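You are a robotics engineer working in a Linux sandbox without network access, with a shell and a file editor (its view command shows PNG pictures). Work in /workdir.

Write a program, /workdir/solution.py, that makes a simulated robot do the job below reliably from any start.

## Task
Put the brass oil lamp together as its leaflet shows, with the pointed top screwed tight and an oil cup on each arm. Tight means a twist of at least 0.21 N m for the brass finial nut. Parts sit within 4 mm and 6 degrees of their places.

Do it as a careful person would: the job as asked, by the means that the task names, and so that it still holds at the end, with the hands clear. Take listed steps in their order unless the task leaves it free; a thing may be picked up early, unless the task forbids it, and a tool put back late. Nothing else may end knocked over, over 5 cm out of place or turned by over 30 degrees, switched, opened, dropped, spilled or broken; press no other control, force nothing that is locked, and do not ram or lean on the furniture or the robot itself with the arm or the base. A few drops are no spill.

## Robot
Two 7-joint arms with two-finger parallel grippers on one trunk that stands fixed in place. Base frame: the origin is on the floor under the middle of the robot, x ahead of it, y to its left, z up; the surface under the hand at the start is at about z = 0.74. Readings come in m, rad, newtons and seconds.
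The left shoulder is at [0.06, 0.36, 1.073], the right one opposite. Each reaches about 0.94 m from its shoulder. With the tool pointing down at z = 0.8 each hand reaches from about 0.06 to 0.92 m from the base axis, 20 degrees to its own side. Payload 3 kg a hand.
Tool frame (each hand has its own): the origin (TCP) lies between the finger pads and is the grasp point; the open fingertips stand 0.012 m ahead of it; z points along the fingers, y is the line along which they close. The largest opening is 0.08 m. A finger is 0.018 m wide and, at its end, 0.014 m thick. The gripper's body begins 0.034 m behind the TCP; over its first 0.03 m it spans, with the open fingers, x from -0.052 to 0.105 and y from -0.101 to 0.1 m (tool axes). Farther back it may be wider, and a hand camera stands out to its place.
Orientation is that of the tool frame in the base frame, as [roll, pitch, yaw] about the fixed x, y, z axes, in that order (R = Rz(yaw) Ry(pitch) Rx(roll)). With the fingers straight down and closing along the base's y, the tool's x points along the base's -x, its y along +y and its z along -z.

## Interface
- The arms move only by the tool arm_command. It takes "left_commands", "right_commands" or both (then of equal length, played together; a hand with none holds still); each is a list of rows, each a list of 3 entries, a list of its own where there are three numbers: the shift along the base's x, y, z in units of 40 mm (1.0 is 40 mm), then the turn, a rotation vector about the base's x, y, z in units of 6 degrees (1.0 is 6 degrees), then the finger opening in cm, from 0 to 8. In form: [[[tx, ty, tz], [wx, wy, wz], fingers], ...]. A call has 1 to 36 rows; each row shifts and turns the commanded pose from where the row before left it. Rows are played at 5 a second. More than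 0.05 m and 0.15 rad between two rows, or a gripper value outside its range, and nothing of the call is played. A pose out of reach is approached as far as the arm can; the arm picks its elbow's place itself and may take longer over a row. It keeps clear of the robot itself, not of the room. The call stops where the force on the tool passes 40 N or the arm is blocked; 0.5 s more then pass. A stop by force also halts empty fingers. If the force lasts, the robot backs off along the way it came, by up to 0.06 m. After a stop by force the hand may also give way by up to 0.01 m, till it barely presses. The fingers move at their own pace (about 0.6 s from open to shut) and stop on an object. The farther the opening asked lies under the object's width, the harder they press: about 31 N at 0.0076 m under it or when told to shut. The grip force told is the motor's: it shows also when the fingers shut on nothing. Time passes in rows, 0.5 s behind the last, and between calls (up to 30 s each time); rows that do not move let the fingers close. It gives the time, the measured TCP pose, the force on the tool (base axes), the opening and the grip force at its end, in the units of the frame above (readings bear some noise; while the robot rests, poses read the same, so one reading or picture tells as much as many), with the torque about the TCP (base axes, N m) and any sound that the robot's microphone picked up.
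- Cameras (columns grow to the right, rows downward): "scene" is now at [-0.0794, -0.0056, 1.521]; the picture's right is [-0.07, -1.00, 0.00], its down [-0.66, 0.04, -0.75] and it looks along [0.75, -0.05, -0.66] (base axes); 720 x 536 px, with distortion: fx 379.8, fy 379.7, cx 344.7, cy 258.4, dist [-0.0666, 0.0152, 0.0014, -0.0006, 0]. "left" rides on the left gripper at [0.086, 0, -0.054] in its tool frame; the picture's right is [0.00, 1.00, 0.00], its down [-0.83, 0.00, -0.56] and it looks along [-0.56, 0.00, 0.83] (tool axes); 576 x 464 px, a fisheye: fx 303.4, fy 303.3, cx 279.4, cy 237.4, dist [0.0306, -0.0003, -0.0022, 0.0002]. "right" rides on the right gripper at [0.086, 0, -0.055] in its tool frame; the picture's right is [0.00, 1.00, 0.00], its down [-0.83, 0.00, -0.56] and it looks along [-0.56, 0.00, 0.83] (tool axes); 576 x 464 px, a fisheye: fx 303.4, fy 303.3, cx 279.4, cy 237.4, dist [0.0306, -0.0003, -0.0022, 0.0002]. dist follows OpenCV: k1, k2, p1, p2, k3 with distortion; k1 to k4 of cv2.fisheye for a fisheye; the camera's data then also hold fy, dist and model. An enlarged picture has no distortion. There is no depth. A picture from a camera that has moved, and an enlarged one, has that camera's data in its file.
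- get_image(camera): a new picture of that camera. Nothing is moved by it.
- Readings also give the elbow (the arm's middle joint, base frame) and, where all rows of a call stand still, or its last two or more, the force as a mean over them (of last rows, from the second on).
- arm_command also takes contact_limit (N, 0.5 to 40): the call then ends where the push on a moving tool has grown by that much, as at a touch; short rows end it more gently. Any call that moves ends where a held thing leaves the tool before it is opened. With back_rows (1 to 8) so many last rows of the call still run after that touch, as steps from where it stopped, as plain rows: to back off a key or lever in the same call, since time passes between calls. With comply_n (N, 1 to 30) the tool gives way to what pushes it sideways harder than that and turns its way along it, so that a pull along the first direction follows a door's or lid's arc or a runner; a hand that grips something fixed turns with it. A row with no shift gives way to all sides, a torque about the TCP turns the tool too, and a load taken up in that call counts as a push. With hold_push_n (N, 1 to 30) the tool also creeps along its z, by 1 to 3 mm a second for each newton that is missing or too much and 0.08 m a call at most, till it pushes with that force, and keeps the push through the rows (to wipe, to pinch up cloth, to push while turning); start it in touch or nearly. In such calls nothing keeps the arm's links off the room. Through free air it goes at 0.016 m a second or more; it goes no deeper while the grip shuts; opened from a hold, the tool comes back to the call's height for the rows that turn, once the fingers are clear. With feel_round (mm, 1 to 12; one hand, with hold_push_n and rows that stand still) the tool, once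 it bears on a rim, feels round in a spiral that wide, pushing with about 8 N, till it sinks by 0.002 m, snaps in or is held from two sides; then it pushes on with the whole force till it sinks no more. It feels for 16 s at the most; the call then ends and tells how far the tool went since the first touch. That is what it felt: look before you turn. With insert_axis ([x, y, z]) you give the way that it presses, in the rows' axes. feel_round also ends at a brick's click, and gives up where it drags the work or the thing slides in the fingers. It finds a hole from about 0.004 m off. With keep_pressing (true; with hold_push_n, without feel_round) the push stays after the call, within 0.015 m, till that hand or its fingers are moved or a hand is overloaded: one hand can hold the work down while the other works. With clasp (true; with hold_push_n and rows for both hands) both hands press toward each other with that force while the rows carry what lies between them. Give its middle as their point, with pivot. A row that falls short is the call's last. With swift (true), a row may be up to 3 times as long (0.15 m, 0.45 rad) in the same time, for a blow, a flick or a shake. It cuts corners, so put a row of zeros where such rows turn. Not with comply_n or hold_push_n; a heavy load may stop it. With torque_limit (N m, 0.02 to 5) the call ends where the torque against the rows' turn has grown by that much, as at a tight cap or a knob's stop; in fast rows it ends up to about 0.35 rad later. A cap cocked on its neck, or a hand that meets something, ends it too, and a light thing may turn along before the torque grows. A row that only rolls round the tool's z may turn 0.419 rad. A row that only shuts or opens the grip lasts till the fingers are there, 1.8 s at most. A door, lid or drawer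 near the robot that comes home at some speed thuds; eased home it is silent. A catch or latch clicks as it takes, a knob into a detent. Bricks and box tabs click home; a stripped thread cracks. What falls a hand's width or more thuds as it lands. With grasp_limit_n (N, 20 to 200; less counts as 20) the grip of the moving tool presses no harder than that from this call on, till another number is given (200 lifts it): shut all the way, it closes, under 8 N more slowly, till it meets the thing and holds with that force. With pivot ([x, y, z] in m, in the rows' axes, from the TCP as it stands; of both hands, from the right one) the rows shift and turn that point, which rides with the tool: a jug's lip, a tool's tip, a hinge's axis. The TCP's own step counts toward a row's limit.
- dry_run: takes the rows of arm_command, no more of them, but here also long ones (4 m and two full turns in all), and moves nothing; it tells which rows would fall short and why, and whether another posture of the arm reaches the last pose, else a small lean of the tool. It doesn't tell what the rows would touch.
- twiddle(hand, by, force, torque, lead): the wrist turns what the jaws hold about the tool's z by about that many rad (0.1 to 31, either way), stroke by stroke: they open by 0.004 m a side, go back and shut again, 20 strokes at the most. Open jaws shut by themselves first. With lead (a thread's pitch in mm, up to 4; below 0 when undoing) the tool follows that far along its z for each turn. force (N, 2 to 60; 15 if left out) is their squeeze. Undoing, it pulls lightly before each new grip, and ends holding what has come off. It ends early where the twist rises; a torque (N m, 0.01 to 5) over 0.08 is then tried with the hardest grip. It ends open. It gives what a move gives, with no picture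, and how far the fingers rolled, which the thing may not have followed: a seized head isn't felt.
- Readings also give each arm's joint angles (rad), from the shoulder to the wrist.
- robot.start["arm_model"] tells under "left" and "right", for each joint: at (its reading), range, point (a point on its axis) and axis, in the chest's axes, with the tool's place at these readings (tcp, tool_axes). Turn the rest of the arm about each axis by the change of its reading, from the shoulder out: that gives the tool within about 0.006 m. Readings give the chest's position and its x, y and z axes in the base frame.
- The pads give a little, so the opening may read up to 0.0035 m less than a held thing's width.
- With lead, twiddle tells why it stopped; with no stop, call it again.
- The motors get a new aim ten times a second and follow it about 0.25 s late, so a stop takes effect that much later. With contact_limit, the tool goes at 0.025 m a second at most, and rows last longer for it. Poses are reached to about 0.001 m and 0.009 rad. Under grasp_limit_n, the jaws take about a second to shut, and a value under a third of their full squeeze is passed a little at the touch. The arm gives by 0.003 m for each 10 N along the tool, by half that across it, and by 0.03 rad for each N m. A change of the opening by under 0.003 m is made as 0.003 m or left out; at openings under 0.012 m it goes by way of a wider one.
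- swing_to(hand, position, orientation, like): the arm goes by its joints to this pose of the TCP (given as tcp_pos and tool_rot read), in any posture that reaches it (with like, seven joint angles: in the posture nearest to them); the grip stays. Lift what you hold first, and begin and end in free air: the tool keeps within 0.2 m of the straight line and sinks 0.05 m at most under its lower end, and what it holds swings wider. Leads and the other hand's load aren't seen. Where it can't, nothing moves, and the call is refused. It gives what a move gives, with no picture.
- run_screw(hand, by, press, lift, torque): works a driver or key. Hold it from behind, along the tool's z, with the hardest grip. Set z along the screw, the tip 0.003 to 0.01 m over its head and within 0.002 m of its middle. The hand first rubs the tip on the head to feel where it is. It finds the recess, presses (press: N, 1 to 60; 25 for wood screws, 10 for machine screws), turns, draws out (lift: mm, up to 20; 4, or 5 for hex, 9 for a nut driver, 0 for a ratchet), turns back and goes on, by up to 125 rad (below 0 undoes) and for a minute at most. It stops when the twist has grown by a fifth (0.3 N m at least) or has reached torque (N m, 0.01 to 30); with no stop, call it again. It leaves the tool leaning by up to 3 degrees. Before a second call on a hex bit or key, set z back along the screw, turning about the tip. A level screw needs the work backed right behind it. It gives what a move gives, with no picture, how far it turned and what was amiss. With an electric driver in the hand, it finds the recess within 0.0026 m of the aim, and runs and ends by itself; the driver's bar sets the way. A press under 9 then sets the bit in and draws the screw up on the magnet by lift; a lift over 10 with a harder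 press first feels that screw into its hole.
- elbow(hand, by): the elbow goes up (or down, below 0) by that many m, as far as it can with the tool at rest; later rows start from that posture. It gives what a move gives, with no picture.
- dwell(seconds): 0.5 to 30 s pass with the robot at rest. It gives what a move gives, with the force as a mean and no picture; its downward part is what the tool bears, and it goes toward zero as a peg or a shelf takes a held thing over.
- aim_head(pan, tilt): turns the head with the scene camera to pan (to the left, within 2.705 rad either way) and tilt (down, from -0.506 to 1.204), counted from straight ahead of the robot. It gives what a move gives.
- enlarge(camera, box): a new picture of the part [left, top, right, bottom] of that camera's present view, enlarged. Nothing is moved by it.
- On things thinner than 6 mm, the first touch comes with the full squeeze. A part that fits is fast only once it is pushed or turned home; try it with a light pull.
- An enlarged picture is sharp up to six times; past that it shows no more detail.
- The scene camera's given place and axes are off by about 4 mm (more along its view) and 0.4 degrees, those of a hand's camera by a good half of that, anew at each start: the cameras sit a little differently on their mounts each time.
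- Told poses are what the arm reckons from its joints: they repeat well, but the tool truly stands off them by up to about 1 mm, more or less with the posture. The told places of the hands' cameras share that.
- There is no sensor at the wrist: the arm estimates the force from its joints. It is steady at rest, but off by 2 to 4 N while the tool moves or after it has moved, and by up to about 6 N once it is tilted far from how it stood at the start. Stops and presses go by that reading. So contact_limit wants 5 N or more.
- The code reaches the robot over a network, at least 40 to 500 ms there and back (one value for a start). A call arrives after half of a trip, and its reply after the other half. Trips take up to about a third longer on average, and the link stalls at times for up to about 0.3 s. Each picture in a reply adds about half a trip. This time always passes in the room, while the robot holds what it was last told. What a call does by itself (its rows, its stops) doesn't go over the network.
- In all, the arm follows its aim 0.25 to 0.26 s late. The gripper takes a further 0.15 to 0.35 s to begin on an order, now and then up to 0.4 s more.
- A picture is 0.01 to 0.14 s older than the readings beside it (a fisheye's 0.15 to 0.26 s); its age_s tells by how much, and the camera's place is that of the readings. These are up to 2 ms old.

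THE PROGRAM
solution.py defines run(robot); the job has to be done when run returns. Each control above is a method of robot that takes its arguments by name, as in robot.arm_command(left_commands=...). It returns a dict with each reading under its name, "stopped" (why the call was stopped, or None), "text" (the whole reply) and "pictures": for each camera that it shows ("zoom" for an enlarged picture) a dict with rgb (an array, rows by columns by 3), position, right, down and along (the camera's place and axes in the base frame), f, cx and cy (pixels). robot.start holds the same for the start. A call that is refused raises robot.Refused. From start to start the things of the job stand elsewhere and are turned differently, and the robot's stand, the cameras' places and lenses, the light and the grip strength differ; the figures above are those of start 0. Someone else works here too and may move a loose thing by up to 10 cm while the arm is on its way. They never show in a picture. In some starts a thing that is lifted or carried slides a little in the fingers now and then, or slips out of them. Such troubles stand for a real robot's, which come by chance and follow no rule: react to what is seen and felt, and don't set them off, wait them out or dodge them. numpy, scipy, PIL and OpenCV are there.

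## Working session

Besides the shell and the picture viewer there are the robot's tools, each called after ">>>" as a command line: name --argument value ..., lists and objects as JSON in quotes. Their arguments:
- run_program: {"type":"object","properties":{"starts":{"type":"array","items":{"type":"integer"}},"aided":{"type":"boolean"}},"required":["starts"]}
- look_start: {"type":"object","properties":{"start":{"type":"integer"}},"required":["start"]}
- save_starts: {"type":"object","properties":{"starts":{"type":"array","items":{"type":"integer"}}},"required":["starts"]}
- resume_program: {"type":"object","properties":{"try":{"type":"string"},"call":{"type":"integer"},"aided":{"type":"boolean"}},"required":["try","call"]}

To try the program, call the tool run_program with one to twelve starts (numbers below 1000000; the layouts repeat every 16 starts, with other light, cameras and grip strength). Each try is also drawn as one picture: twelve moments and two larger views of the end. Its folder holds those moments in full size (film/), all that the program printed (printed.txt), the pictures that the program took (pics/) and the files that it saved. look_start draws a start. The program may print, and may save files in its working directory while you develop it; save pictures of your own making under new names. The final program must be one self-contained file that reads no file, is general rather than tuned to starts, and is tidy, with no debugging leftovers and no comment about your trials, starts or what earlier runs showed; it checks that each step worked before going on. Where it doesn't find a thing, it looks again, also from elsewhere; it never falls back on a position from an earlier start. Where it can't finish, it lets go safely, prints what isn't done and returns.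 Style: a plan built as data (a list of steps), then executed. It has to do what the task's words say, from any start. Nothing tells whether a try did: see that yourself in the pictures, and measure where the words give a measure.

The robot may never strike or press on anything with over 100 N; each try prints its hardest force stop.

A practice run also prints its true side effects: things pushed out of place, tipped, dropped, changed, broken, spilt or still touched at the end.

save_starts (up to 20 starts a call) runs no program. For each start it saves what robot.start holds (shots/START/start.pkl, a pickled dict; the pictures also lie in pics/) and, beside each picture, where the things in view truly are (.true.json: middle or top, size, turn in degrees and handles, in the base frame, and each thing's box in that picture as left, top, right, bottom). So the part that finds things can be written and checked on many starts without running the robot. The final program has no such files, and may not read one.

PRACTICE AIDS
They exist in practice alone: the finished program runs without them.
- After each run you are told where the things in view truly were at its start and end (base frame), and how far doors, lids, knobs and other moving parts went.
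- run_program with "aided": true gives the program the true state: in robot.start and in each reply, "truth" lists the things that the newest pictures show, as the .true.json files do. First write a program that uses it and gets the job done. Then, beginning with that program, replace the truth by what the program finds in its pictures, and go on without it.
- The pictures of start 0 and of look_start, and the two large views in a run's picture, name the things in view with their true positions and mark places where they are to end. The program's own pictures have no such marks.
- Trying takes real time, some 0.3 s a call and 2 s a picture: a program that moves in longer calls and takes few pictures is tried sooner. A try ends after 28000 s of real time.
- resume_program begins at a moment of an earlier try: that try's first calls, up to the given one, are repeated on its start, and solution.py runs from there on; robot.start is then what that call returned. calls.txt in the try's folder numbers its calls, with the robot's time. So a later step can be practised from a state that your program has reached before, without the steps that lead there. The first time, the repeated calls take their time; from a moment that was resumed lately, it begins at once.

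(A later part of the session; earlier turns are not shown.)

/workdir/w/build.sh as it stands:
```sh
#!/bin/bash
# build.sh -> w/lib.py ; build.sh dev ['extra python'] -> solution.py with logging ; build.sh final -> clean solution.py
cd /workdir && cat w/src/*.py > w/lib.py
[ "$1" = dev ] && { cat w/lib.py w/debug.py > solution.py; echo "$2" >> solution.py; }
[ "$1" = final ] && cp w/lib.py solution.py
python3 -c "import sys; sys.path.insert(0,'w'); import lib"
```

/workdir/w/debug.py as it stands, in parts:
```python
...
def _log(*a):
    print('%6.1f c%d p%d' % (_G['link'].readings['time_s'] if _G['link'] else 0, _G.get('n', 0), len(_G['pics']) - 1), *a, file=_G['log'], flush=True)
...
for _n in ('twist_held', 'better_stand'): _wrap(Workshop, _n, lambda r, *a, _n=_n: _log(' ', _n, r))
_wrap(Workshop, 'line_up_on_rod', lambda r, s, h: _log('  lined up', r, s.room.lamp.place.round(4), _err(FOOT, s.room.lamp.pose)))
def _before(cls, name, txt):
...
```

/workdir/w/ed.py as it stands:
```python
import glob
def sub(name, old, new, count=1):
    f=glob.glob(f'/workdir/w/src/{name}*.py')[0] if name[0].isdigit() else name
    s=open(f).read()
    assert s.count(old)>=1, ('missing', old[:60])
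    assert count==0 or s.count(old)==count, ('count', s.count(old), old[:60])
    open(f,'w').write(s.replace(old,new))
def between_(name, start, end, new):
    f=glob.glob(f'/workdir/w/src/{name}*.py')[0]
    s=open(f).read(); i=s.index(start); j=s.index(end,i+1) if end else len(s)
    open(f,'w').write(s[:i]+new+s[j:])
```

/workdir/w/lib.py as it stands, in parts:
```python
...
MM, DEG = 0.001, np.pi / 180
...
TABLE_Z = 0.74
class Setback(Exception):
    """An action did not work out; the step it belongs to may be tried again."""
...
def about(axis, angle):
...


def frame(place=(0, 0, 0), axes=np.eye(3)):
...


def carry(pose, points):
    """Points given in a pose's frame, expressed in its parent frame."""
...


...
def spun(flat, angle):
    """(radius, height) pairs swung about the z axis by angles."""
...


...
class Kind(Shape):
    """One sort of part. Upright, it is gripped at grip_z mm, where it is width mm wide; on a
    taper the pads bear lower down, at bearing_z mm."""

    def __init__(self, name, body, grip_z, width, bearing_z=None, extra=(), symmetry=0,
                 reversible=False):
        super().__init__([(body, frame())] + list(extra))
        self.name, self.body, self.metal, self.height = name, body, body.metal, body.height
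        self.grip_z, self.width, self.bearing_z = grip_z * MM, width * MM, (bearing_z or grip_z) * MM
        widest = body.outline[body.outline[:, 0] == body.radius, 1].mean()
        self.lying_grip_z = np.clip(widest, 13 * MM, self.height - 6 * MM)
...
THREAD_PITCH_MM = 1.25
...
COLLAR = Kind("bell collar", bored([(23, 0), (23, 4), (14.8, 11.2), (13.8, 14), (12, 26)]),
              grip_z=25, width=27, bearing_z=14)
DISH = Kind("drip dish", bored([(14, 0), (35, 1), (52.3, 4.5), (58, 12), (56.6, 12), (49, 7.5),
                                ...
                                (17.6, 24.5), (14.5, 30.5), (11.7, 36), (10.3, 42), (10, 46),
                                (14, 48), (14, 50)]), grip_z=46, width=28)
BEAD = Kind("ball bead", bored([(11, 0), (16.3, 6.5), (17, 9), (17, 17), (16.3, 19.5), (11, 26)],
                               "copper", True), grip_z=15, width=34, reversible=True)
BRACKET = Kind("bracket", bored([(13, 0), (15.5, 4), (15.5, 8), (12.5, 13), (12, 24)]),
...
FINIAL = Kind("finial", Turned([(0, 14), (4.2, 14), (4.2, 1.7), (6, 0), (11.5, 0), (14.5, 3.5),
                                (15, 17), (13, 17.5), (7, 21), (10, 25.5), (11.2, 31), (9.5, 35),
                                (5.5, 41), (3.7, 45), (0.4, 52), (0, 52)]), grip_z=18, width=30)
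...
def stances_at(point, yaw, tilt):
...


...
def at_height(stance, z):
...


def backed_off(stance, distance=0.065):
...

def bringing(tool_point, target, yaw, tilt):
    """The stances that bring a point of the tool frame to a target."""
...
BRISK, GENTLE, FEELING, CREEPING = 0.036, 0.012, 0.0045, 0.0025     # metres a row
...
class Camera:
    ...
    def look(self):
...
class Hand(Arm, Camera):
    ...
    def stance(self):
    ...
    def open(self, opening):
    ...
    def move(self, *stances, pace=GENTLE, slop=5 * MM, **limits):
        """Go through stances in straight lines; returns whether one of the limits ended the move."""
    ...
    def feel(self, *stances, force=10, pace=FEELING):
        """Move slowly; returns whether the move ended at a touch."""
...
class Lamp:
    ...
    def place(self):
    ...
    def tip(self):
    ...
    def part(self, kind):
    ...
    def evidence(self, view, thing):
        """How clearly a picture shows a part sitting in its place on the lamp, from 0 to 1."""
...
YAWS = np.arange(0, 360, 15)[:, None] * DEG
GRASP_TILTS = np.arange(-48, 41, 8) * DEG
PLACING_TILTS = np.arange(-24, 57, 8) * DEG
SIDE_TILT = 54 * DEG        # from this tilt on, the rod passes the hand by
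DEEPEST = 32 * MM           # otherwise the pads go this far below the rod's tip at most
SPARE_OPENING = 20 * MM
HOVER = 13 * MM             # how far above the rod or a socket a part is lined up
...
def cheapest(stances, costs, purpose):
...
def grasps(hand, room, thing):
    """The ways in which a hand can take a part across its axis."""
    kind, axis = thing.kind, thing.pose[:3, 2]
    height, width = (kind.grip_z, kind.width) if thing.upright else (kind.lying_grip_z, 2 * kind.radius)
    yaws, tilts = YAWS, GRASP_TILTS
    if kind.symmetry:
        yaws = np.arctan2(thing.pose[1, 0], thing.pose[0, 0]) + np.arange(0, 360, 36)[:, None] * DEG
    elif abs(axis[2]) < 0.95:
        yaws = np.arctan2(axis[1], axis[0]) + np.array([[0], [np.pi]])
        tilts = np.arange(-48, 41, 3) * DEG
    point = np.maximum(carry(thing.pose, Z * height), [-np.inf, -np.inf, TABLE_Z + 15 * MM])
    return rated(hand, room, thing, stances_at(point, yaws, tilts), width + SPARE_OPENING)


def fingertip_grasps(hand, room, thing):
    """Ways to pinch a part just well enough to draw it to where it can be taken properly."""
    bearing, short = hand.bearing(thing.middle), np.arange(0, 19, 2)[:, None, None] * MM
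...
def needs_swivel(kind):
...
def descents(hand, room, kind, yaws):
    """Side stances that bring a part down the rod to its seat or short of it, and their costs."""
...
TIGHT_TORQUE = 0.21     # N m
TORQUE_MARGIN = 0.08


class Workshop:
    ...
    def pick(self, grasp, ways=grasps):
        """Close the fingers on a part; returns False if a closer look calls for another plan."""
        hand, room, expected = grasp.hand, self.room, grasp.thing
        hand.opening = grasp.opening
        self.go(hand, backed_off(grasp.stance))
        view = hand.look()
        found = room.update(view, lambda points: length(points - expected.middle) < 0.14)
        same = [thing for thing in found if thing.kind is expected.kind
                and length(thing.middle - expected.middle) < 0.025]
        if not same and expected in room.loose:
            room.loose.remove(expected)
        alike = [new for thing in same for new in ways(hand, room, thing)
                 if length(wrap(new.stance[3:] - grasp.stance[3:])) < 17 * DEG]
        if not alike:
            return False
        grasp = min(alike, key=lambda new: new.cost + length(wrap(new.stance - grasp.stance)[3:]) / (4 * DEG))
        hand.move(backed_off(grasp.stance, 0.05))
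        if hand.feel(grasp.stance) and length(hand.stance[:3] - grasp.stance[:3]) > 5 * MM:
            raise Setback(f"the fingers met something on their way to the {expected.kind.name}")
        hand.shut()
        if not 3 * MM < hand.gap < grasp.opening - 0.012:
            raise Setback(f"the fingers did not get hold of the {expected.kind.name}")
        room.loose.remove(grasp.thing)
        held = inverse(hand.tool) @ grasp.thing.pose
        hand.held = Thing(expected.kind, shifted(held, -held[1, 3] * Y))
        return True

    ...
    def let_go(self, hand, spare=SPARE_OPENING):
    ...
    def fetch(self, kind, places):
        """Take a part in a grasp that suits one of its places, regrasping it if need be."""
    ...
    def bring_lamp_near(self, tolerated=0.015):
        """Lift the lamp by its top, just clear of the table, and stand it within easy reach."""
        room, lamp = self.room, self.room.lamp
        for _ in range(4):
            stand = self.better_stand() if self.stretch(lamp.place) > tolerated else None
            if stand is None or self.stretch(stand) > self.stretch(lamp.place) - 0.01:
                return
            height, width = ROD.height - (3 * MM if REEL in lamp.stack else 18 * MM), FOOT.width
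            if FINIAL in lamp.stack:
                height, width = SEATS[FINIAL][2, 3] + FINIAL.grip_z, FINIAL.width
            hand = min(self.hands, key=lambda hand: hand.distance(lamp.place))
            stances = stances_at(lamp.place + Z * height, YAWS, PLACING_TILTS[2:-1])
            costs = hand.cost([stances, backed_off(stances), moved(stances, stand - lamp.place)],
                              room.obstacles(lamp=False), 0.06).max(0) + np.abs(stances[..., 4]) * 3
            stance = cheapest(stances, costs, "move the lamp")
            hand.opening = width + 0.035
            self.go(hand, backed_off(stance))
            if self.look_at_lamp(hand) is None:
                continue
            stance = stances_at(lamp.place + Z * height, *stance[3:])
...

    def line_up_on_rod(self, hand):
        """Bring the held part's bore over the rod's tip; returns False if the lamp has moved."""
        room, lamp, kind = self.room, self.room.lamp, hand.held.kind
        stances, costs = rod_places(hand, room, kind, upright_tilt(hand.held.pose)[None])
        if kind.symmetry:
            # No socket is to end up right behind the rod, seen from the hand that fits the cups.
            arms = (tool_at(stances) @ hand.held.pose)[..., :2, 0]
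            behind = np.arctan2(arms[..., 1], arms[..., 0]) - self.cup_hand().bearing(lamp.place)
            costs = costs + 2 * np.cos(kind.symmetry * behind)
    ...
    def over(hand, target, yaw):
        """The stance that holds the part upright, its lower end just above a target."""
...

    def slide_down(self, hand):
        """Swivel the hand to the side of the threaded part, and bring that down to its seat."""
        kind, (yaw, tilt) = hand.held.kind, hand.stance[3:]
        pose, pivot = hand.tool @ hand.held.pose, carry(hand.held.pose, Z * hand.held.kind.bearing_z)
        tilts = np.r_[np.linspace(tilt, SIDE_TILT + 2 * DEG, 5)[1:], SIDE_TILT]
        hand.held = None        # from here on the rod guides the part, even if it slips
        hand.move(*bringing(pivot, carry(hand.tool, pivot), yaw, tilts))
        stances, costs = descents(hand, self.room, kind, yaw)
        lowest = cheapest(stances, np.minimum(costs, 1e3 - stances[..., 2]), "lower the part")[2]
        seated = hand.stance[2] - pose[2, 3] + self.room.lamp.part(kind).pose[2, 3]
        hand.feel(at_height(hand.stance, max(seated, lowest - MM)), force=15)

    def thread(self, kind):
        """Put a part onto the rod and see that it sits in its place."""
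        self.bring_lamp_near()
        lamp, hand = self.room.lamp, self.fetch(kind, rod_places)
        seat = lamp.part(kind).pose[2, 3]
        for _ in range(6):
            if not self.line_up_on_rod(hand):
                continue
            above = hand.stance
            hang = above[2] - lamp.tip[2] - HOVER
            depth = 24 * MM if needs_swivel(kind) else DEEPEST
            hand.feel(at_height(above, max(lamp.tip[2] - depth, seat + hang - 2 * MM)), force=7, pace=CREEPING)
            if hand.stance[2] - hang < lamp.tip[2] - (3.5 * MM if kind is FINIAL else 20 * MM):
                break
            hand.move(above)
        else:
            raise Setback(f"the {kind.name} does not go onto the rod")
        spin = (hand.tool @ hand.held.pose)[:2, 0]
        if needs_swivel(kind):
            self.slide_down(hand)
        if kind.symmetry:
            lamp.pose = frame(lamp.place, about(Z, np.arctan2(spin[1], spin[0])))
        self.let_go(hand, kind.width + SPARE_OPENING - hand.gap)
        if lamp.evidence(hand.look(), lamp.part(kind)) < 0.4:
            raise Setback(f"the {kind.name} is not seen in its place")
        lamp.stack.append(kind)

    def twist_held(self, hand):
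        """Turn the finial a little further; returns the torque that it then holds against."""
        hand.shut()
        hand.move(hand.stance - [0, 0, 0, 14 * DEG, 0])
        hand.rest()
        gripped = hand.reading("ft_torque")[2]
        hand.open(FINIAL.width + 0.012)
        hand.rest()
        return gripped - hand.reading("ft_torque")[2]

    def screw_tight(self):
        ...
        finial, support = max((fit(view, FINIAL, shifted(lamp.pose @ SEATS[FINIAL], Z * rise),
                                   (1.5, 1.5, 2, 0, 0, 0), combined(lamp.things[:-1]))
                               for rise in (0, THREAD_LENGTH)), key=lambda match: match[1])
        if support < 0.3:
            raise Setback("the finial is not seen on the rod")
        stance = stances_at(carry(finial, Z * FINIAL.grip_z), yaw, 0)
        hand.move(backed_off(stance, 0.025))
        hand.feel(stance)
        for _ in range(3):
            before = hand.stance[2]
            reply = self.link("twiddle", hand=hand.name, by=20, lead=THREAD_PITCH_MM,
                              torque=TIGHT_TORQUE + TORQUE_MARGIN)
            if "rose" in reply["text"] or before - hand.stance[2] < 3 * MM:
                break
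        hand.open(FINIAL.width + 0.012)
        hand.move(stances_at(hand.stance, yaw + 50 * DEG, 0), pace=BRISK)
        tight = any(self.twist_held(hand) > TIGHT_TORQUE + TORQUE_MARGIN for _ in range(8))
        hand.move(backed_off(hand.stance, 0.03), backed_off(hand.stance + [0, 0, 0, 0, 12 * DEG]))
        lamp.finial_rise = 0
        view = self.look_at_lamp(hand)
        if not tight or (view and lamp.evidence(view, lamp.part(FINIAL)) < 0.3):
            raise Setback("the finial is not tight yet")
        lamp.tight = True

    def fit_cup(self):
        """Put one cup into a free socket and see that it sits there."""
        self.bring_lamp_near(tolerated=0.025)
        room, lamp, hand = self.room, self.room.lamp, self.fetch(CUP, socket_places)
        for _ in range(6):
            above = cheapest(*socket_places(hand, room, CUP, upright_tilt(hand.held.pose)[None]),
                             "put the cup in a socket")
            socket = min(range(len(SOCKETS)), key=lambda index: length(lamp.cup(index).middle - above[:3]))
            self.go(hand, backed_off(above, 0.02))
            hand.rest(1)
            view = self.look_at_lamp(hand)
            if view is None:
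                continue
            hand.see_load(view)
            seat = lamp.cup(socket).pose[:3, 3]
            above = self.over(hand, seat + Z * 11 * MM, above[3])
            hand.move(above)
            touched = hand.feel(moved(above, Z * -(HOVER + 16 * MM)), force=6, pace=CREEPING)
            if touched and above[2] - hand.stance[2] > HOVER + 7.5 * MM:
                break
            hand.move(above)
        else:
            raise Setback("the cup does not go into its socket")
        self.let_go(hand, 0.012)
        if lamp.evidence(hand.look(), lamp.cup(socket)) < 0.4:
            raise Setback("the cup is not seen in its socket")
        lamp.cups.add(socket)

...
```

```bash
cd /workdir/w && cat > t3.py <<'E'
from ed import *
sub('20','''    """One sort of part. Upright, it is gripped at grip_z mm, where it is width mm wide; on a
    taper the pads bear lower down, at bearing_z mm."""''','''    """One sort of part. Upright, it is gripped with the pads' middle at grip_z mm; they then
    bear on it at bearing_z mm, where it is width mm wide."""''')
sub('20','grip_z=25, width=27, bearing_z=14)','grip_z=27, width=27, bearing_z=15)')
sub('20','grip_z=46, width=28)','grip_z=46, width=28, bearing_z=48)')
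sub('20','grip_z=15, width=34, reversible=True)','grip_z=15, width=34, bearing_z=13.5,\n            reversible=True)')
sub('70','''    point = np.maximum(carry(thing.pose, Z * height), [-np.inf, -np.inf, TABLE_Z + 15 * MM])
''','''    point = np.maximum(carry(thing.pose, Z * height), [-np.inf, -np.inf, TABLE_Z + 15 * MM])
    if kind is COLLAR and thing.upright:
        # On its taper only the pads' lowest corners bear, so these go abreast of the axis.
        lead = (kind.grip_z - kind.bearing_z) * np.sin(45 * DEG - tilts) * (tilts > 20 * DEG)
        point = point + lead[:, None] * spun(X, yaws)
''')
sub('70','GRASP_TILTS = np.arange(-48, 41, 8) * DEG','GRASP_TILTS = np.r_[-48:33:8, 36] * DEG')
between_('80','    def slide_down','    def twist_held','''    def slide_down(self, hand):
        """Swivel the hand to the side of the threaded part, and bring that down to its seat."""
        kind, (yaw, tilt) = hand.held.kind, hand.stance[3:]
        pose, pivot = hand.tool @ hand.held.pose, carry(hand.held.pose, Z * hand.held.kind.bearing_z)
        tilts = np.r_[np.linspace(tilt, SIDE_TILT + DEG, 5)[1:], SIDE_TILT]
        hand.held = None        # from here on the rod guides the part, even if it slips
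        hand.feel(*bringing(pivot, carry(hand.tool, pivot), yaw, tilts), force=15, pace=0.008)
        if hand.gap > kind.width / 2:
            stances, costs = descents(hand, self.room, kind, yaw)
            lowest = cheapest(stances, np.minimum(costs, 1e3 - stances[..., 2]), "lower the part")[2]
            seated = hand.stance[2] - pose[2, 3] + self.room.lamp.part(kind).pose[2, 3]
            hand.feel(at_height(hand.stance, max(seated, lowest - MM)), force=15)

    def thread(self, kind):
        """Put a part onto the rod and see that it sits in its place."""
        self.bring_lamp_near()
        lamp, hand = self.room.lamp, self.fetch(kind, rod_places)
        seat = lamp.part(kind).pose[2, 3]
        for nudge in NUDGES:
            if not self.line_up_on_rod(hand, nudge):
                continue
            above = hand.stance
            on_tip = above[2] - HOVER
            lowest = at_height(above, max(lamp.tip[2] - (24 * MM if needs_swivel(kind) else DEEPEST),
                                          on_tip - (lamp.tip[2] - seat) - 2 * MM))
            if hand.feel(lowest, force=7, pace=CREEPING) and on_tip - hand.stance[2] > 7 * MM:
                hand.feel(lowest, force=10, pace=CREEPING)
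            if on_tip - hand.stance[2] > (2.7 * MM if kind is FINIAL else 18 * MM):
                break
            hand.move(above, slop=0.01)
        else:
            raise Setback(f"the {kind.name} does not go onto the rod")
        spin = (hand.tool @ hand.held.pose)[:2, 0]
        if needs_swivel(kind):
            self.slide_down(hand)
        if kind.symmetry:
            lamp.pose = frame(lamp.place, about(Z, np.arctan2(spin[1], spin[0])))
        self.let_go(hand, kind.width + SPARE_OPENING - hand.gap)
        if lamp.evidence(hand.look(), lamp.part(kind)) < 0.4:
            raise Setback(f"the {kind.name} is not seen in its place")
        lamp.stack.append(kind)

''')
sub('80','def line_up_on_rod(self, hand):','def line_up_on_rod(self, hand, nudge):')
sub('80','''            return False
        hand.move(self.over(hand, lamp.tip, above[3]))''','''            return False
        hand.move(self.over(hand, lamp.tip + about(Z, above[3]) @ nudge, above[3]))''')
sub('80','''TORQUE_MARGIN = 0.08
''','''TORQUE_MARGIN = 0.04
# Where a part is tried on the rod or in a socket, one try after another: forward and to the left.
NUDGES = np.array([[0, 0, 0], [0, 0, 0], [2.5, 0, 0], [-2.5, 0, 0], [0, 2.5, 0], [0, -2.5, 0]]) * MM
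''')
between_('80','''        for _ in range(3):
            before = hand.stance[2]''','''        hand.move(backed_off(hand.stance, 0.03), backed''','''        for _ in range(4):
            if self.link("twiddle", hand=hand.name, by=16, lead=THREAD_PITCH_MM,
                         torque=TIGHT_TORQUE + 2 * TORQUE_MARGIN)["stopped"]:
                break
        hand.open(FINIAL.width + 0.012)
        hand.move(stances_at(hand.stance, yaw + 50 * DEG, 0), pace=BRISK)
        twists = itertools.pairwise(self.twist_held(hand) for _ in range(8))
        tight = any(min(pair) > TIGHT_TORQUE + TORQUE_MARGIN for pair in twists)
''')
sub('80','''        for _ in range(6):
            above = cheapest(*socket_places''','''        for nudge in NUDGES:
            above = cheapest(*socket_places''')
sub('80','self.over(hand, seat + Z * 11 * MM, above[3])','self.over(hand, seat + Z * 11 * MM + about(Z, above[3]) @ nudge, above[3])')
sub('/workdir/w/debug.py',"lambda r, s, h: _log('  lined up'","lambda r, s, h, n: _log('  lined up'")
E
python3 t3.py; ./build.sh dev 'TRIES_PER_STEP=3'
```

```text
(no output)
```

>>> run_program --starts '[1,2,7,9,12]' --aided true

```text
start 1: the program ran to its end; ended at 343 s after 144 calls; force stops 0; side effects: none; picture: runs/015_start1/film.png
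truly, at the start (base frame, m): brass lamp foot middle [0.765, -0.045, 0.859], turned 180.0 degrees; brass bell collar middle [0.656, 0.246, 0.753], turned 101.0 degrees; brass drip dish middle [0.708, 0.106, 0.753], turned 173.0 degrees; brass vase stem middle [0.681, 0.317, 0.765], turned 48.0 degrees; copper ball bead middle [0.669, 0.005, 0.753], turned -92.0 degrees; five-armed brass bracket middle [0.837, -0.305, 0.752], turned -174.0 degrees; copper reel stem middle [0.875, 0.041, 0.756], turned -26.0 degrees; brass oil cup middle [0.573, 0.028, 0.755], turned -89.0 degrees; brass oil cup middle [0.725, -0.171, 0.755], turned -155.0 degrees; brass oil cup middle [0.721, -0.318, 0.755], turned 79.0 degrees; brass oil cup middle [0.546, -0.199, 0.755], turned -120.0 degrees; brass oil cup middle [0.628, -0.459, 0.755], turned -153.0 degrees; brass finial nut middle [0.82, 0.222, 0.752], turned 78.0 degrees; drilled cup rail middle [0.62, -0.231, 0.747], turned -90.0 degrees
truly, at the end (base frame, m): brass lamp foot middle [0.684, 0.024, 0.859], turned -180.0 degrees; brass bell collar middle [0.685, 0.024, 0.795], turned 75.0 degrees; brass drip dish middle [0.685, 0.024, 0.821], turned -173.0 degrees; brass vase stem middle [0.684, 0.024, 0.859], turned 7.0 degrees; copper ball bead middle [0.685, 0.024, 0.897], turned -93.0 degrees; five-armed brass bracket middle [0.691, 0.024, 0.922], turned -94.0 degrees; copper reel stem middle [0.875, 0.041, 0.756], turned -26.0 degrees; brass oil cup middle [0.573, 0.028, 0.755], turned -89.0 degrees; brass oil cup middle [0.725, -0.171, 0.755], turned -155.0 degrees; brass oil cup middle [0.721, -0.318, 0.755], turned 79.0 degrees; brass oil cup middle [0.546, -0.199, 0.755], turned -120.0 degrees; brass oil cup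 middle [0.628, -0.459, 0.755], turned -153.0 degrees; brass finial nut middle [0.82, 0.222, 0.752], turned 78.0 degrees
Setback: the right hand fell short of its place.
Setback: the right hand fell short of its place.
Setback: the reel stem is out of reach.
Setback: the reel stem is out of reach.
Setback: the reel stem is out of reach.
Not done: put the reel stem on the rod; put the finial on the rod; screw the finial tight; put oil cup 1 on its arm; put oil cup 2 on its arm; put oil cup 3 on its arm; put oil cup 4 on its arm; put oil cup 5 on its arm; stand back and check the lamp.

start 2: the program ran to its end; ended at 494 s after 150 calls; force stops 0; side effects: none; picture: runs/015_start2/film.png
truly, at the start (base frame, m): brass lamp foot middle [0.793, -0.156, 0.859], turned 135.0 degrees; brass bell collar middle [0.413, 0.009, 0.753], turned 126.0 degrees; brass drip dish middle [0.747, 0.081, 0.753], turned 55.0 degrees; brass vase stem middle [0.502, -0.103, 0.765], turned 166.0 degrees; copper ball bead middle [0.628, -0.185, 0.753], turned -16.0 degrees; five-armed brass bracket middle [0.918, -0.284, 0.752], turned 64.0 degrees; copper reel stem middle [0.604, -0.086, 0.756], turned 130.0 degrees; brass oil cup middle [0.78, -0.426, 0.755], turned -119.0 degrees; brass oil cup middle [0.686, -0.365, 0.755], turned 15.0 degrees; brass oil cup middle [0.814, -0.361, 0.758], turned -135.0 degrees; brass oil cup middle [0.648, -0.298, 0.755], turned -70.0 degrees; brass oil cup middle [0.838, -0.481, 0.755], turned 16.0 degrees; brass finial nut middle [0.638, 0.232, 0.752], turned 135.0 degrees
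truly, at the end (base frame, m): brass lamp foot middle [0.739, -0.096, 0.859], turned 134.0 degrees; brass bell collar middle [0.739, -0.095, 0.795], turned 142.0 degrees; brass drip dish middle [0.739, -0.096, 0.821], turned 19.0 degrees; brass vase stem middle [0.739, -0.096, 0.94], turned -173.0 degrees; copper ball bead middle [0.628, -0.185, 0.753], turned -16.0 degrees; five-armed brass bracket middle [0.918, -0.284, 0.752], turned 64.0 degrees; copper reel stem middle [0.604, -0.086, 0.756], turned 130.0 degrees; brass oil cup middle [0.78, -0.426, 0.755], turned -119.0 degrees; brass oil cup middle [0.686, -0.365, 0.755], turned 15.0 degrees; brass oil cup middle [0.814, -0.361, 0.758], turned -135.0 degrees; brass oil cup middle [0.648, -0.298, 0.755], turned -70.0 degrees; brass oil cup middle [0.838, -0.481, 0.755], turned 16.0 degrees; brass finial nut middle [0.638, 0.232, 0.752], turned 135.0 degrees
Setback: the vase stem is not seen in its place.
Setback: the vase stem is nowhere to be seen.
Setback: the vase stem is nowhere to be seen.
Not done: put the vase stem on the rod; put the ball bead on the rod; put the bracket on the rod; put the reel stem on the rod; put the finial on the rod; screw the finial tight; put oil cup 1 on its arm; put oil cup 2 on its arm; put oil cup 3 on its arm; put oil cup 4 on its arm; put oil cup 5 on its arm; stand back and check the lamp.

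start 7: the program ran to its end; ended at 1100 s after 380 calls; force stops 0; side effects: none; picture: runs/015_start7/film.png
truly, at the start (base frame, m): brass lamp foot middle [0.753, 0.053, 0.859], turned -160.0 degrees; brass bell collar middle [0.798, 0.426, 0.753], turned 60.0 degrees; brass drip dish middle [0.701, 0.23, 0.753], turned -100.0 degrees; brass vase stem middle [0.586, 0.304, 0.765], turned -73.0 degrees; copper ball bead middle [0.587, 0.11, 0.753], turned 86.0 degrees; five-armed brass bracket middle [0.817, -0.154, 0.752], turned -91.0 degrees; copper reel stem middle [0.707, 0.38, 0.756], turned 132.0 degrees; brass oil cup middle [0.557, -0.031, 0.755], turned -179.0 degrees; brass oil cup middle [0.551, -0.197, 0.755], turned 24.0 degrees; brass oil cup middle [0.642, -0.404, 0.755], turned -172.0 degrees; brass oil cup middle [0.623, -0.202, 0.758], turned 180.0 degrees; brass oil cup middle [0.792, -0.331, 0.755], turned 168.0 degrees; brass finial nut middle [0.943, 0.28, 0.752], turned 78.0 degrees; drilled cup rail middle [0.623, -0.13, 0.747], turned -90.0 degrees
truly, at the end (base frame, m): brass lamp foot middle [0.75, -0.085, 0.859], turned -161.0 degrees; brass bell collar middle [0.75, -0.084, 0.795], turned -22.0 degrees; brass drip dish middle [0.75, -0.085, 0.821], turned -158.0 degrees; brass vase stem middle [0.75, -0.085, 0.859], turned -87.0 degrees; copper ball bead middle [0.75, -0.085, 0.897], turned 85.0 degrees; five-armed brass bracket middle [0.757, -0.086, 0.922], turned -99.0 degrees; copper reel stem middle [0.75, -0.084, 0.95], turned 101.0 degrees; brass oil cup middle [0.707, -0.041, 0.926], turned -88.0 degrees; brass oil cup middle [0.778, -0.029, 0.926], turned -46.0 degrees; brass oil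 cup middle [0.761, -0.146, 0.926], turned -51.0 degrees; brass oil cup middle [0.812, -0.094, 0.926], turned 104.0 degrees; brass oil cup middle [0.696, -0.113, 0.926], turned -162.0 degrees; brass finial nut middle [0.75, -0.085, 0.992], turned 21.0 degrees
Setback: the right hand fell short of its place.
Setback: the cup does not go into its socket.
Setback: the right hand fell short of its place.
The lamp is assembled.

start 9: the program ran to its end; ended at 1057 s after 379 calls; force stops 0; side effects: none; picture: runs/015_start9/film.png
truly, at the start (base frame, m): brass lamp foot middle [0.748, 0.014, 0.859], turned -1.0 degrees; brass bell collar middle [0.671, 0.266, 0.753], turned -14.0 degrees; brass drip dish middle [0.787, 0.207, 0.753], turned 168.0 degrees; brass vase stem middle [0.59, 0.161, 0.765], turned -1.0 degrees; copper ball bead middle [0.946, 0.388, 0.753], turned 162.0 degrees; five-armed brass bracket middle [0.747, -0.25, 0.752], turned -179.0 degrees; copper reel stem middle [0.684, 0.396, 0.756], turned -152.0 degrees; brass oil cup middle [0.559, -0.191, 0.755], turned -80.0 degrees; brass oil cup middle [0.574, 0.097, 0.755], turned -78.0 degrees; brass oil cup middle [0.551, -0.275, 0.755], turned 167.0 degrees; brass oil cup middle [0.776, -0.116, 0.755], turned 27.0 degrees; brass oil cup middle [0.697, -0.119, 0.755], turned 110.0 degrees; brass finial nut middle [0.741, 0.317, 0.752], turned 128.0 degrees; drilled cup rail middle [0.62, -0.131, 0.747], turned -90.0 degrees
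truly, at the end (base frame, m): brass lamp foot middle [0.74, -0.008, 0.859], turned -7.0 degrees; brass bell collar middle [0.741, -0.009, 0.795], turned -44.0 degrees; brass drip dish middle [0.74, -0.009, 0.821], turned 133.0 degrees; brass vase stem middle [0.741, -0.009, 0.859], turned -7.0 degrees; copper ball bead middle [0.74, -0.009, 0.897], turned -31.0 degrees; five-armed brass bracket middle [0.74, -0.015, 0.922], turned 179.0 degrees; copper reel stem middle [0.741, -0.008, 0.95], turned 139.0 degrees; brass oil cup middle [0.559, -0.191, 0.755], turned -80.0 degrees; brass oil cup middle [0.574, 0.097, 0.755], turned -78.0 degrees; brass oil cup middle [0.551, -0.275, 0.755], turned 167.0 degrees; brass oil cup middle [0.776, -0.116, 0.755], turned 27.0 degrees; brass oil cup middle [0.697, -0.119, 0.755], turned 110.0 degrees; brass finial nut middle [0.74, -0.008, 0.992], turned 88.0 degrees
Setback: the left hand fell short of its place.
Setback: the left hand fell short of its place.
Setback: the finial is not tight yet.
Setback: the finial is not tight yet.
Setback: the finial is not tight yet.
Not done: screw the finial tight; put oil cup 1 on its arm; put oil cup 2 on its arm; put oil cup 3 on its arm; put oil cup 4 on its arm; put oil cup 5 on its arm; stand back and check the lamp.

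start 12: the program ran to its end; ended at 1408 s after 499 calls; force stops 0; side effects: lamp cup2 on the floor; picture: runs/015_start12/film.png
truly, at the start (base frame, m): brass lamp foot middle [0.735, -0.005, 0.859], turned 179.0 degrees; brass bell collar middle [0.591, 0.066, 0.753], turned -140.0 degrees; brass drip dish middle [0.819, 0.167, 0.753], turned 89.0 degrees; brass vase stem middle [0.623, 0.162, 0.765], turned -149.0 degrees; copper ball bead middle [0.868, 0.274, 0.753], turned 55.0 degrees; five-armed brass bracket middle [0.757, -0.261, 0.752], turned -34.0 degrees; copper reel stem middle [0.729, 0.211, 0.756], turned 88.0 degrees; brass oil cup middle [0.712, 0.108, 0.755], turned 96.0 degrees; brass oil cup middle [0.542, -0.264, 0.755], turned 167.0 degrees; brass oil cup middle [0.553, -0.2, 0.755], turned -175.0 degrees; brass oil cup middle [0.616, -0.24, 0.758], turned 180.0 degrees; brass oil cup middle [0.846, -0.067, 0.755], turned -8.0 degrees; brass finial nut middle [0.551, 0.226, 0.752], turned -169.0 degrees; drilled cup rail middle [0.617, -0.168, 0.747], turned -90.0 degrees
truly, at the end (base frame, m): brass lamp foot middle [0.743, -0.096, 0.859], turned 178.0 degrees; brass bell collar middle [0.742, -0.096, 0.795], turned -144.0 degrees; brass drip dish middle [0.742, -0.097, 0.821], turned 96.0 degrees; brass vase stem middle [0.742, -0.095, 0.859], turned -154.0 degrees; copper ball bead middle [0.743, -0.097, 0.897], turned 19.0 degrees; five-armed brass bracket middle [0.746, -0.09, 0.922], turned -31.0 degrees; copper reel stem middle [0.743, -0.096, 0.95], turned 65.0 degrees; brass oil cup middle [0.702, -0.048, 0.926], turned 94.0 degrees; brass oil cup middle [0.686, -0.12, 0.926], turned -156.0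 degrees; brass oil cup middle [0.695, -0.248, 0.013], turned -157.0 degrees; brass oil cup middle [0.616, -0.24, 0.758], turned 180.0 degrees; brass oil cup middle [0.846, -0.067, 0.755], turned -8.0 degrees; brass finial nut middle [0.743, -0.096, 0.992], turned 107.0 degrees
Setback: the oil cup is out of reach.
Setback: the oil cup slipped out of the fingers.
Setback: the oil cup slipped out of the fingers.
Setback: no grasp of the oil cup suits its place.
Setback: no grasp of the oil cup suits its place.
Setback: no grasp of the oil cup suits its place.
Not done: put oil cup 3 on its arm; put oil cup 4 on its arm; put oil cup 5 on its arm; stand back and check the lamp.
```

```bash
cd /workdir && cat > w/lg.sh <<'E'
#!/bin/bash
# lg.sh RUN pattern before after
grep -v "   stopped: stopped in row .* changed by" /workdir/runs/$1/log.txt | grep -E -B${3:-3} -A${4:-0} "$2" | sed 's/  */ /g' | cut -c1-${5:-165}
E
chmod +x w/lg.sh; tail -qn1 runs/015_start*/log.txt; for r in 1 7 9; do echo "== $r"; w/lg.sh 015_start$r "SETBACK.*fell short" 3; done
```

```text
 338.0 c144 p42 real 442.4024889469147 cpu 62.857892173
1407.9 c499 p192 real 1860.099110364914 cpu 379.855415197
 494.3 c150 p51 real 570.076801776886 cpu 162.76621726
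1097.8 c380 p94 real 1590.6860177516937 cpu 210.646995506
1056.8 c379 p69 real 1726.5208115577698 cpu 95.791686066
== 1
 250.2 c102 p25 move r (0.7481 -0.0622 0.9592 y45 t-0.4) off [-0.1 0.2 -0.8] F [-0.7 1.7 4.1] gap 0.0426
 251.8 c103 p25 shut 0.0079 29.8 [-1.7 1.9 3.9]
 256.6 c104 p25 move r (0.6838 0.0238 0.9715 y45 t-0.4) off [ 0.8 -0.2 0.9] F [ 2.6 -2. -11.2] gap 0.0078
 258.4 c105 p25 SETBACK in move the right hand fell short of its place
 258.4 c105 p25 ## Setback: the right hand fell short of its place.
 258.4 c105 p25 STAND_BACK 
 266.5 c107 p25 SETBACK in move the right hand fell short of its place
== 7
 288.8 c123 p30 shut 0.0078 28.4 [-3.7 0.2 -0.4]
 292.4 c124 p30 move r (0.7491 -0.0854 0.9723 y45 t7.6) off [ 1.3 -0.4 0. ] F [ 2.4 4.7 -15.3] gap 0.0078
 294.2 c125 p30 move r (0.7492 -0.0851 0.9722 y45 t8.0) off [ 1.4 -0. 11.9] F [3.1 2.1 6.8] gap 0.0078
 299.2 c127 p30 SETBACK in move the right hand fell short of its place
--
1074.3 c364 p86 load oil cup sup 0.79 padin [-0.1 0.6 22.1] uptilt -0.0 ERR [ 0.8 -0.1 -0.9] tt 1
1077.0 c365 p86 move r (0.8130 -0.0947 0.9574 y15 t0.0) off [ 0.5 -0.3 0.3] F [-0.9 0.7 -2.1] gap 0.0422
1080.2 c366 p86 TOUCH r (0.8123 -0.0943 0.9318 y15 t0.0) off [-0.2 0.1 3.7] F [-0.1 1.2 0.2] gap 0.0422
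1083.4 c368 p86 SETBACK in move the right hand fell short of its place
== 9
 31.8 c11 p3 shut 0.0078 28.5 [-3.1 -2.2 0.1]
 33.9 c12 p3 move l (0.7417 -0.0105 0.9699 y-45 t8.1) off [0.4 0. 0.6] F [ 0.8 -1.4 -12.2] gap 0.0078
 35.7 c13 p3 move l (0.7417 -0.0105 0.9699 y-45 t8.1) off [ 0.5 0. 10.1] F [-4.3 1.8 5. ] gap 0.0078
 40.7 c15 p3 SETBACK in move the left hand fell short of its place
--
 93.8 c37 p11 SLIDE_DOWN 
 98.0 c38 p11 move l (0.7398 -0.0081 0.9552 y-60 t53.9) off [ 0.7 -0.3 -0.4] F [-1.7 -0.2 -0.2] gap 0.0238
 105.4 c39 p11 move l (0.7399 -0.0081 0.8158 y-60 t54.2) off [ 0.1 -0. 5.2] F [-1.7 0.3 13.1] gap 0.0223
 110.0 c41 p11 SETBACK in move the left hand fell short of its place
```

```bash
cd /workdir && w/lg.sh 015_start2 "SETBACK in .*not seen|Setback: the vase stem is not seen" 22 0 | head -30; for r in 1 2 7 9 12; do echo "== $r"; w/lg.sh 015_start$r "SLIDE_DOWN" 0 2 110 | grep -v "SLIDE\|--" | head -2;  grep heard runs/015_start$r/log.txt; done
```

```text
 152.9 c59 p15 found vase stem [ 0.503 -0.102] 0.52; ball bead [ 0.628 -0.185] 0.56; reel stem [ 0.605 -0.086] 0.84
 156.8 c60 p15 move l (0.4946 -0.0744 0.8260 y-75 t35.7) off [-0.4 -0.3 -0.5] F [1.1 2. 0. ] gap 0.0463
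 160.1 c61 p15 move l (0.5037 -0.1021 0.7867 y-75 t36.1) off [1.1 0.3 0.7] F [1.1 1. 1.2] gap 0.0463
 161.8 c62 p15 shut 0.0266 24.9 [1. 1.1 1.3]
 164.4 c63 p15 move l (0.4971 -0.0759 0.8409 y-75 t36.1) off [ 0.3 0.6 -0.3] F [ 1.5 0.5 -2.5] gap 0.0266
 164.4 c64 p16 load vase stem sup 0.75 padin [-0.2 0.4 46.2] uptilt 37.3 ERR [ 0.8 -0. 0.6] tt 1
 168.4 c65 p16 move l (0.6576 -0.0948 1.0493 y-60 t37.2) off [-0.1 -0.2 0.3] F [ 2.4 0. -1.7] gap 0.0266 q [ 0.9 0.4 -0.2 1.7 0.8 0.5 -1. ]
 169.3 c67 p17 sight True [ 0.739 -0.095 0.74 ] yaw 0.0 sup 0.92 ERR [0.1 1.4 0. ] tt 0
 169.3 c67 p17 load vase stem sup 0.75 padin [-0.4 0.2 46.6] uptilt 37.2 ERR [0.6 1.1 0.6] tt 2
 169.3 c67 p17 bearing 0.1
 172.5 c68 p17 move l (0.7400 -0.0940 1.0373 y-60 t37.2) off [ 0.5 0. -0.3] F [ 2.2 0.6 -2.6] gap 0.0266
 173.4 c70 p18 load vase stem sup 0.72 padin [-0.3 0.5 46.4] uptilt 37.2 ERR [0.1 0.4 0.5] tt 1
 173.4 c70 p18 bearing 0.1
 174.8 c71 p18 move l (0.7391 -0.0945 1.0374 y-60 t37.0) off [-0.6 -0.8 0. ] F [ 1.2 0.6 -2.8] gap 0.0266
 174.8 c71 p18 lined up True [ 0.739 -0.095 0.74 ] ERR [0.2 1.5 0. ] tt 0
 182.2 c72 p18 TOUCH l (0.7394 -0.0944 0.9613 y-60 t37.3) off [0.3 0.1 7.3] F [ 0.9 -0.5 0.9] gap 0.0258
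 183.8 c73 p18 TOUCH l (0.7394 -0.0944 0.9613 y-60 t37.5) off [0.3 0.1 7.3] F [ 1.3 -0.2 1.1] gap 0.0258
 183.8 c73 p18 SLIDE_DOWN 
 187.3 c74 p18 move l (0.7395 -0.0949 0.9614 y-60 t54.1) off [-0.1 -0.1 0.2] F [ 1.4 -1.1 1.5] gap 0.0258
 188.8 c75 p18 TOUCH l (0.7394 -0.0945 0.9614 y-60 t54.7) off [-0.1 0.4 80.9] F [ 0.9 -0.7 -0.1] gap 0.0258
 192.8 c77 p18 move l (0.7137 -0.0491 0.9991 y-60 t54.0) off [ 0.5 -0.1 -0.5] F [ 1.8 -0.6 -0.7] gap 0.0477
 192.8 c78 p19 evidence vase stem 0.19 ERR [ 0.2 1.5 -81. ] tt 2
 192.8 c78 p19 ## Setback: the vase stem is not seen in its place.
== 1
 80.7 c32 p8 move r (0.7435 -0.0665 0.9547 y45 t54.1) off [-0.8 -1.2 -0.1] F [-4.6 -2.5 3. ] gap 0.0241
 88.1 c33 p8 move r (0.7438 -0.0659 0.8110 y45 t53.9) off [0.3 0.6 3. ] F [-2.9 1.3 10.5] gap 0.0237
== 2
 91.0 c33 p8 move l (0.7378 -0.0940 0.9544 y-60 t54.0) off [-0. -0.2 0.2] F [ 5.9 -0.2 -1.5] gap 0.0237
 98.3 c34 p8 move l (0.7375 -0.0936 0.8120 y-60 t53.9) off [-0.3 0.4 1.4] F [ 0.9 -0.2 4. ] gap 0.0237
== 7
 76.6 c32 p8 move l (0.7496 -0.0208 0.9543 y-90 t54.2) off [-0.4 -0.3 -0.8] F [ 1.6 -5.5 3.5] gap 0.0237
 84.0 c33 p8 move l (0.7499 -0.0201 0.8106 y-90 t54.2) off [0.3 0.7 1.3] F [ 0.3 -3.2 5. ] gap 0.0237
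== 9
 98.0 c38 p11 move l (0.7398 -0.0081 0.9552 y-60 t53.9) off [ 0.7 -0.3 -0.4] F [-1.7 -0.2 -0.2] gap 0.0238
 105.4 c39 p11 move l (0.7399 -0.0081 0.8158 y-60 t54.2) off [ 0.1 -0. 5.2] F [-1.7 0.3 13.1] gap 0.0223
== 12
 87.1 c34 p8 move l (0.7426 -0.0926 0.9561 y-75 t54.2) off [-0. 0.1 0.7] F [-0.6 -0.5 -0.2] gap 0.0236
 94.5 c35 p8 move l (0.7429 -0.0923 0.8120 y-75 t54.2) off [0.3 0.3 0.4] F [0.9 1.5 3.1] gap 0.0236
 746.8 c261 p60    TXT heard: thud
 748.3 c262 p60    TXT heard: thud, thud
```

```bash
cd /workdir && for r in 7 9 12; do echo "== $r"; grep -E "rolled|twist_held|twist at|evidence finial" runs/015_start$r/log.txt | awk '{ $1="";$2="";$3=""; print }' | sed 's/twist_held//; s/  */ /g' | cut -c1-34 | sed -E 's/(0\.[0-9]{2})[0-9]*/\1/' | tr '\n' ';'; echo; done; w/lg.sh 015_start9 "twist_held" 2 0 | head -12; echo; w/lg.sh 015_start12 "slipped out" 4 0 | grep -v '##' | head -16
```

```text
== 7
 evidence finial 0.83 ERR [ 0.7 -0; TXT fingers rolled: 16.005; TXT fingers rolled: 16.005; stopped: the twist at the wrist r; TXT fingers rolled: 6.039; TXT stopped: the twist at the wri; 0.14; 0.02; 0.31; 0.33; evidence finial 0.78 ERR [ 0.6 -0;
== 9
 evidence finial 0.80 ERR [-0.4 -0; TXT fingers rolled: 16.005; TXT fingers rolled: 16.005; stopped: the twist at the wrist r; TXT fingers rolled: 5.899; TXT stopped: the twist at the wri; 0.29; 0.24; 0.18; -0.04; 0.35; 0.19; 0.04; -0.07; evidence finial 0.80 ERR [-2. -1.; evidence finial 0.80 ERR [-2. -1.; stopped: the twist at the wrist r; TXT fingers rolled: 2.705; TXT stopped: the twist at the wri; -0.03; 0.4; 0.2; 0.05; 0.03; 0.26; 0.05; -0.06; evidence finial 0.79 ERR [-2. -1.; evidence finial 0.79 ERR [-2. -1.; stopped: the twist at the wrist r; TXT fingers rolled: 11.31; TXT stopped: the twist at the wri; 0.09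; -0.06; 0.29; 0.11; -0.1; 0.32; 0.18; 0.05;
== 12
 evidence finial 0.82 ERR [-0.9 -0; TXT fingers rolled: 16.005; TXT fingers rolled: 16.005; stopped: the twist at the wrist r; TXT fingers rolled: 5.917; TXT stopped: the twist at the wri; 0.13; -0.13; 0.26; 0.42; evidence finial 0.78 ERR [-1.8 -0;
 677.6 c224 p56 shut 0.029 28.5 [-0.7 2.3 -0.8]
 680.2 c225 p56 move r (0.7406 -0.0104 0.9822 y87 t0.1) off [-0. -0.2 0. ] F [-1. 0.1 -1.6] gap 0.0275
 683.9 c228 p56 twist_held 0.29000000000000004
 686.0 c229 p56 shut 0.0275 27.7 [-1.1 0.5 -1.3]
 688.5 c230 p56 move r (0.7406 -0.0102 0.9822 y73 t0.1) off [0. 0.2 0. ] F [-1. 0.2 -0.9] gap 0.0284
 692.2 c233 p56 twist_held 0.24999999999999997
 693.6 c234 p56 shut 0.0287 28.0 [-0.6 0. -1.2]
 696.1 c235 p56 move r (0.7406 -0.0101 0.9822 y58 t0.1) off [-0. 0.1 0. ] F [-1.1 -0.7 -1.2] gap 0.0296
 699.8 c238 p56 twist_held 0.18
 701.4 c239 p56 shut 0.0296 27.7 [-1.3 -0.4 -1.4]
 704.0 c240 p56 move r (0.7407 -0.0100 0.9822 y44 t0.1) off [ 0.1 0.1 -0. ] F [-0.9 0.4 -0.4] gap 0.0287
 707.7 c243 p56 twist_held -0.04

 744.6 c259 p59 move r (0.5587 -0.1884 0.8259 y60 t-16.2) off [-0.5 0.5 -0.2] F [-0.2 0. -0.7] gap 0.041
 744.6 c260 p60 load oil cup sup 0.81 padin [-0. -0.3 25.6] uptilt -16.0 ERR [-0.4 -0.2 -0.7] tt 0
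 746.8 c261 p60 stopped: stopped in row 6 (right hand): the held thing left the tool; the commanded pose is now the measured one
 746.8 c261 p60 TXT heard: thud
 746.8 c261 p60 SETBACK in move the oil cup slipped out of the fingers
--
 784.8 c273 p66 move r (0.5228 -0.2693 0.8074 y15 t23.6) off [ 0.4 -0.1 -0.7] F [ 0.3 1.1 -0.9] gap 0.0616
 787.8 c274 p66 move r (0.5415 -0.2637 0.7629 y15 t24.1) off [-0.5 0.2 0.5] F [-0.5 0.2 -0.9] gap 0.0616
 789.9 c275 p66 shut 0.041 31.7 [-0.3 0.1 -0.9]
 791.8 c276 p66 stopped: stopped in row 8 (right hand): the held thing left the tool; the commanded pose is now the measured one
 791.8 c276 p66 SETBACK in move the oil cup slipped out of the fingers
```

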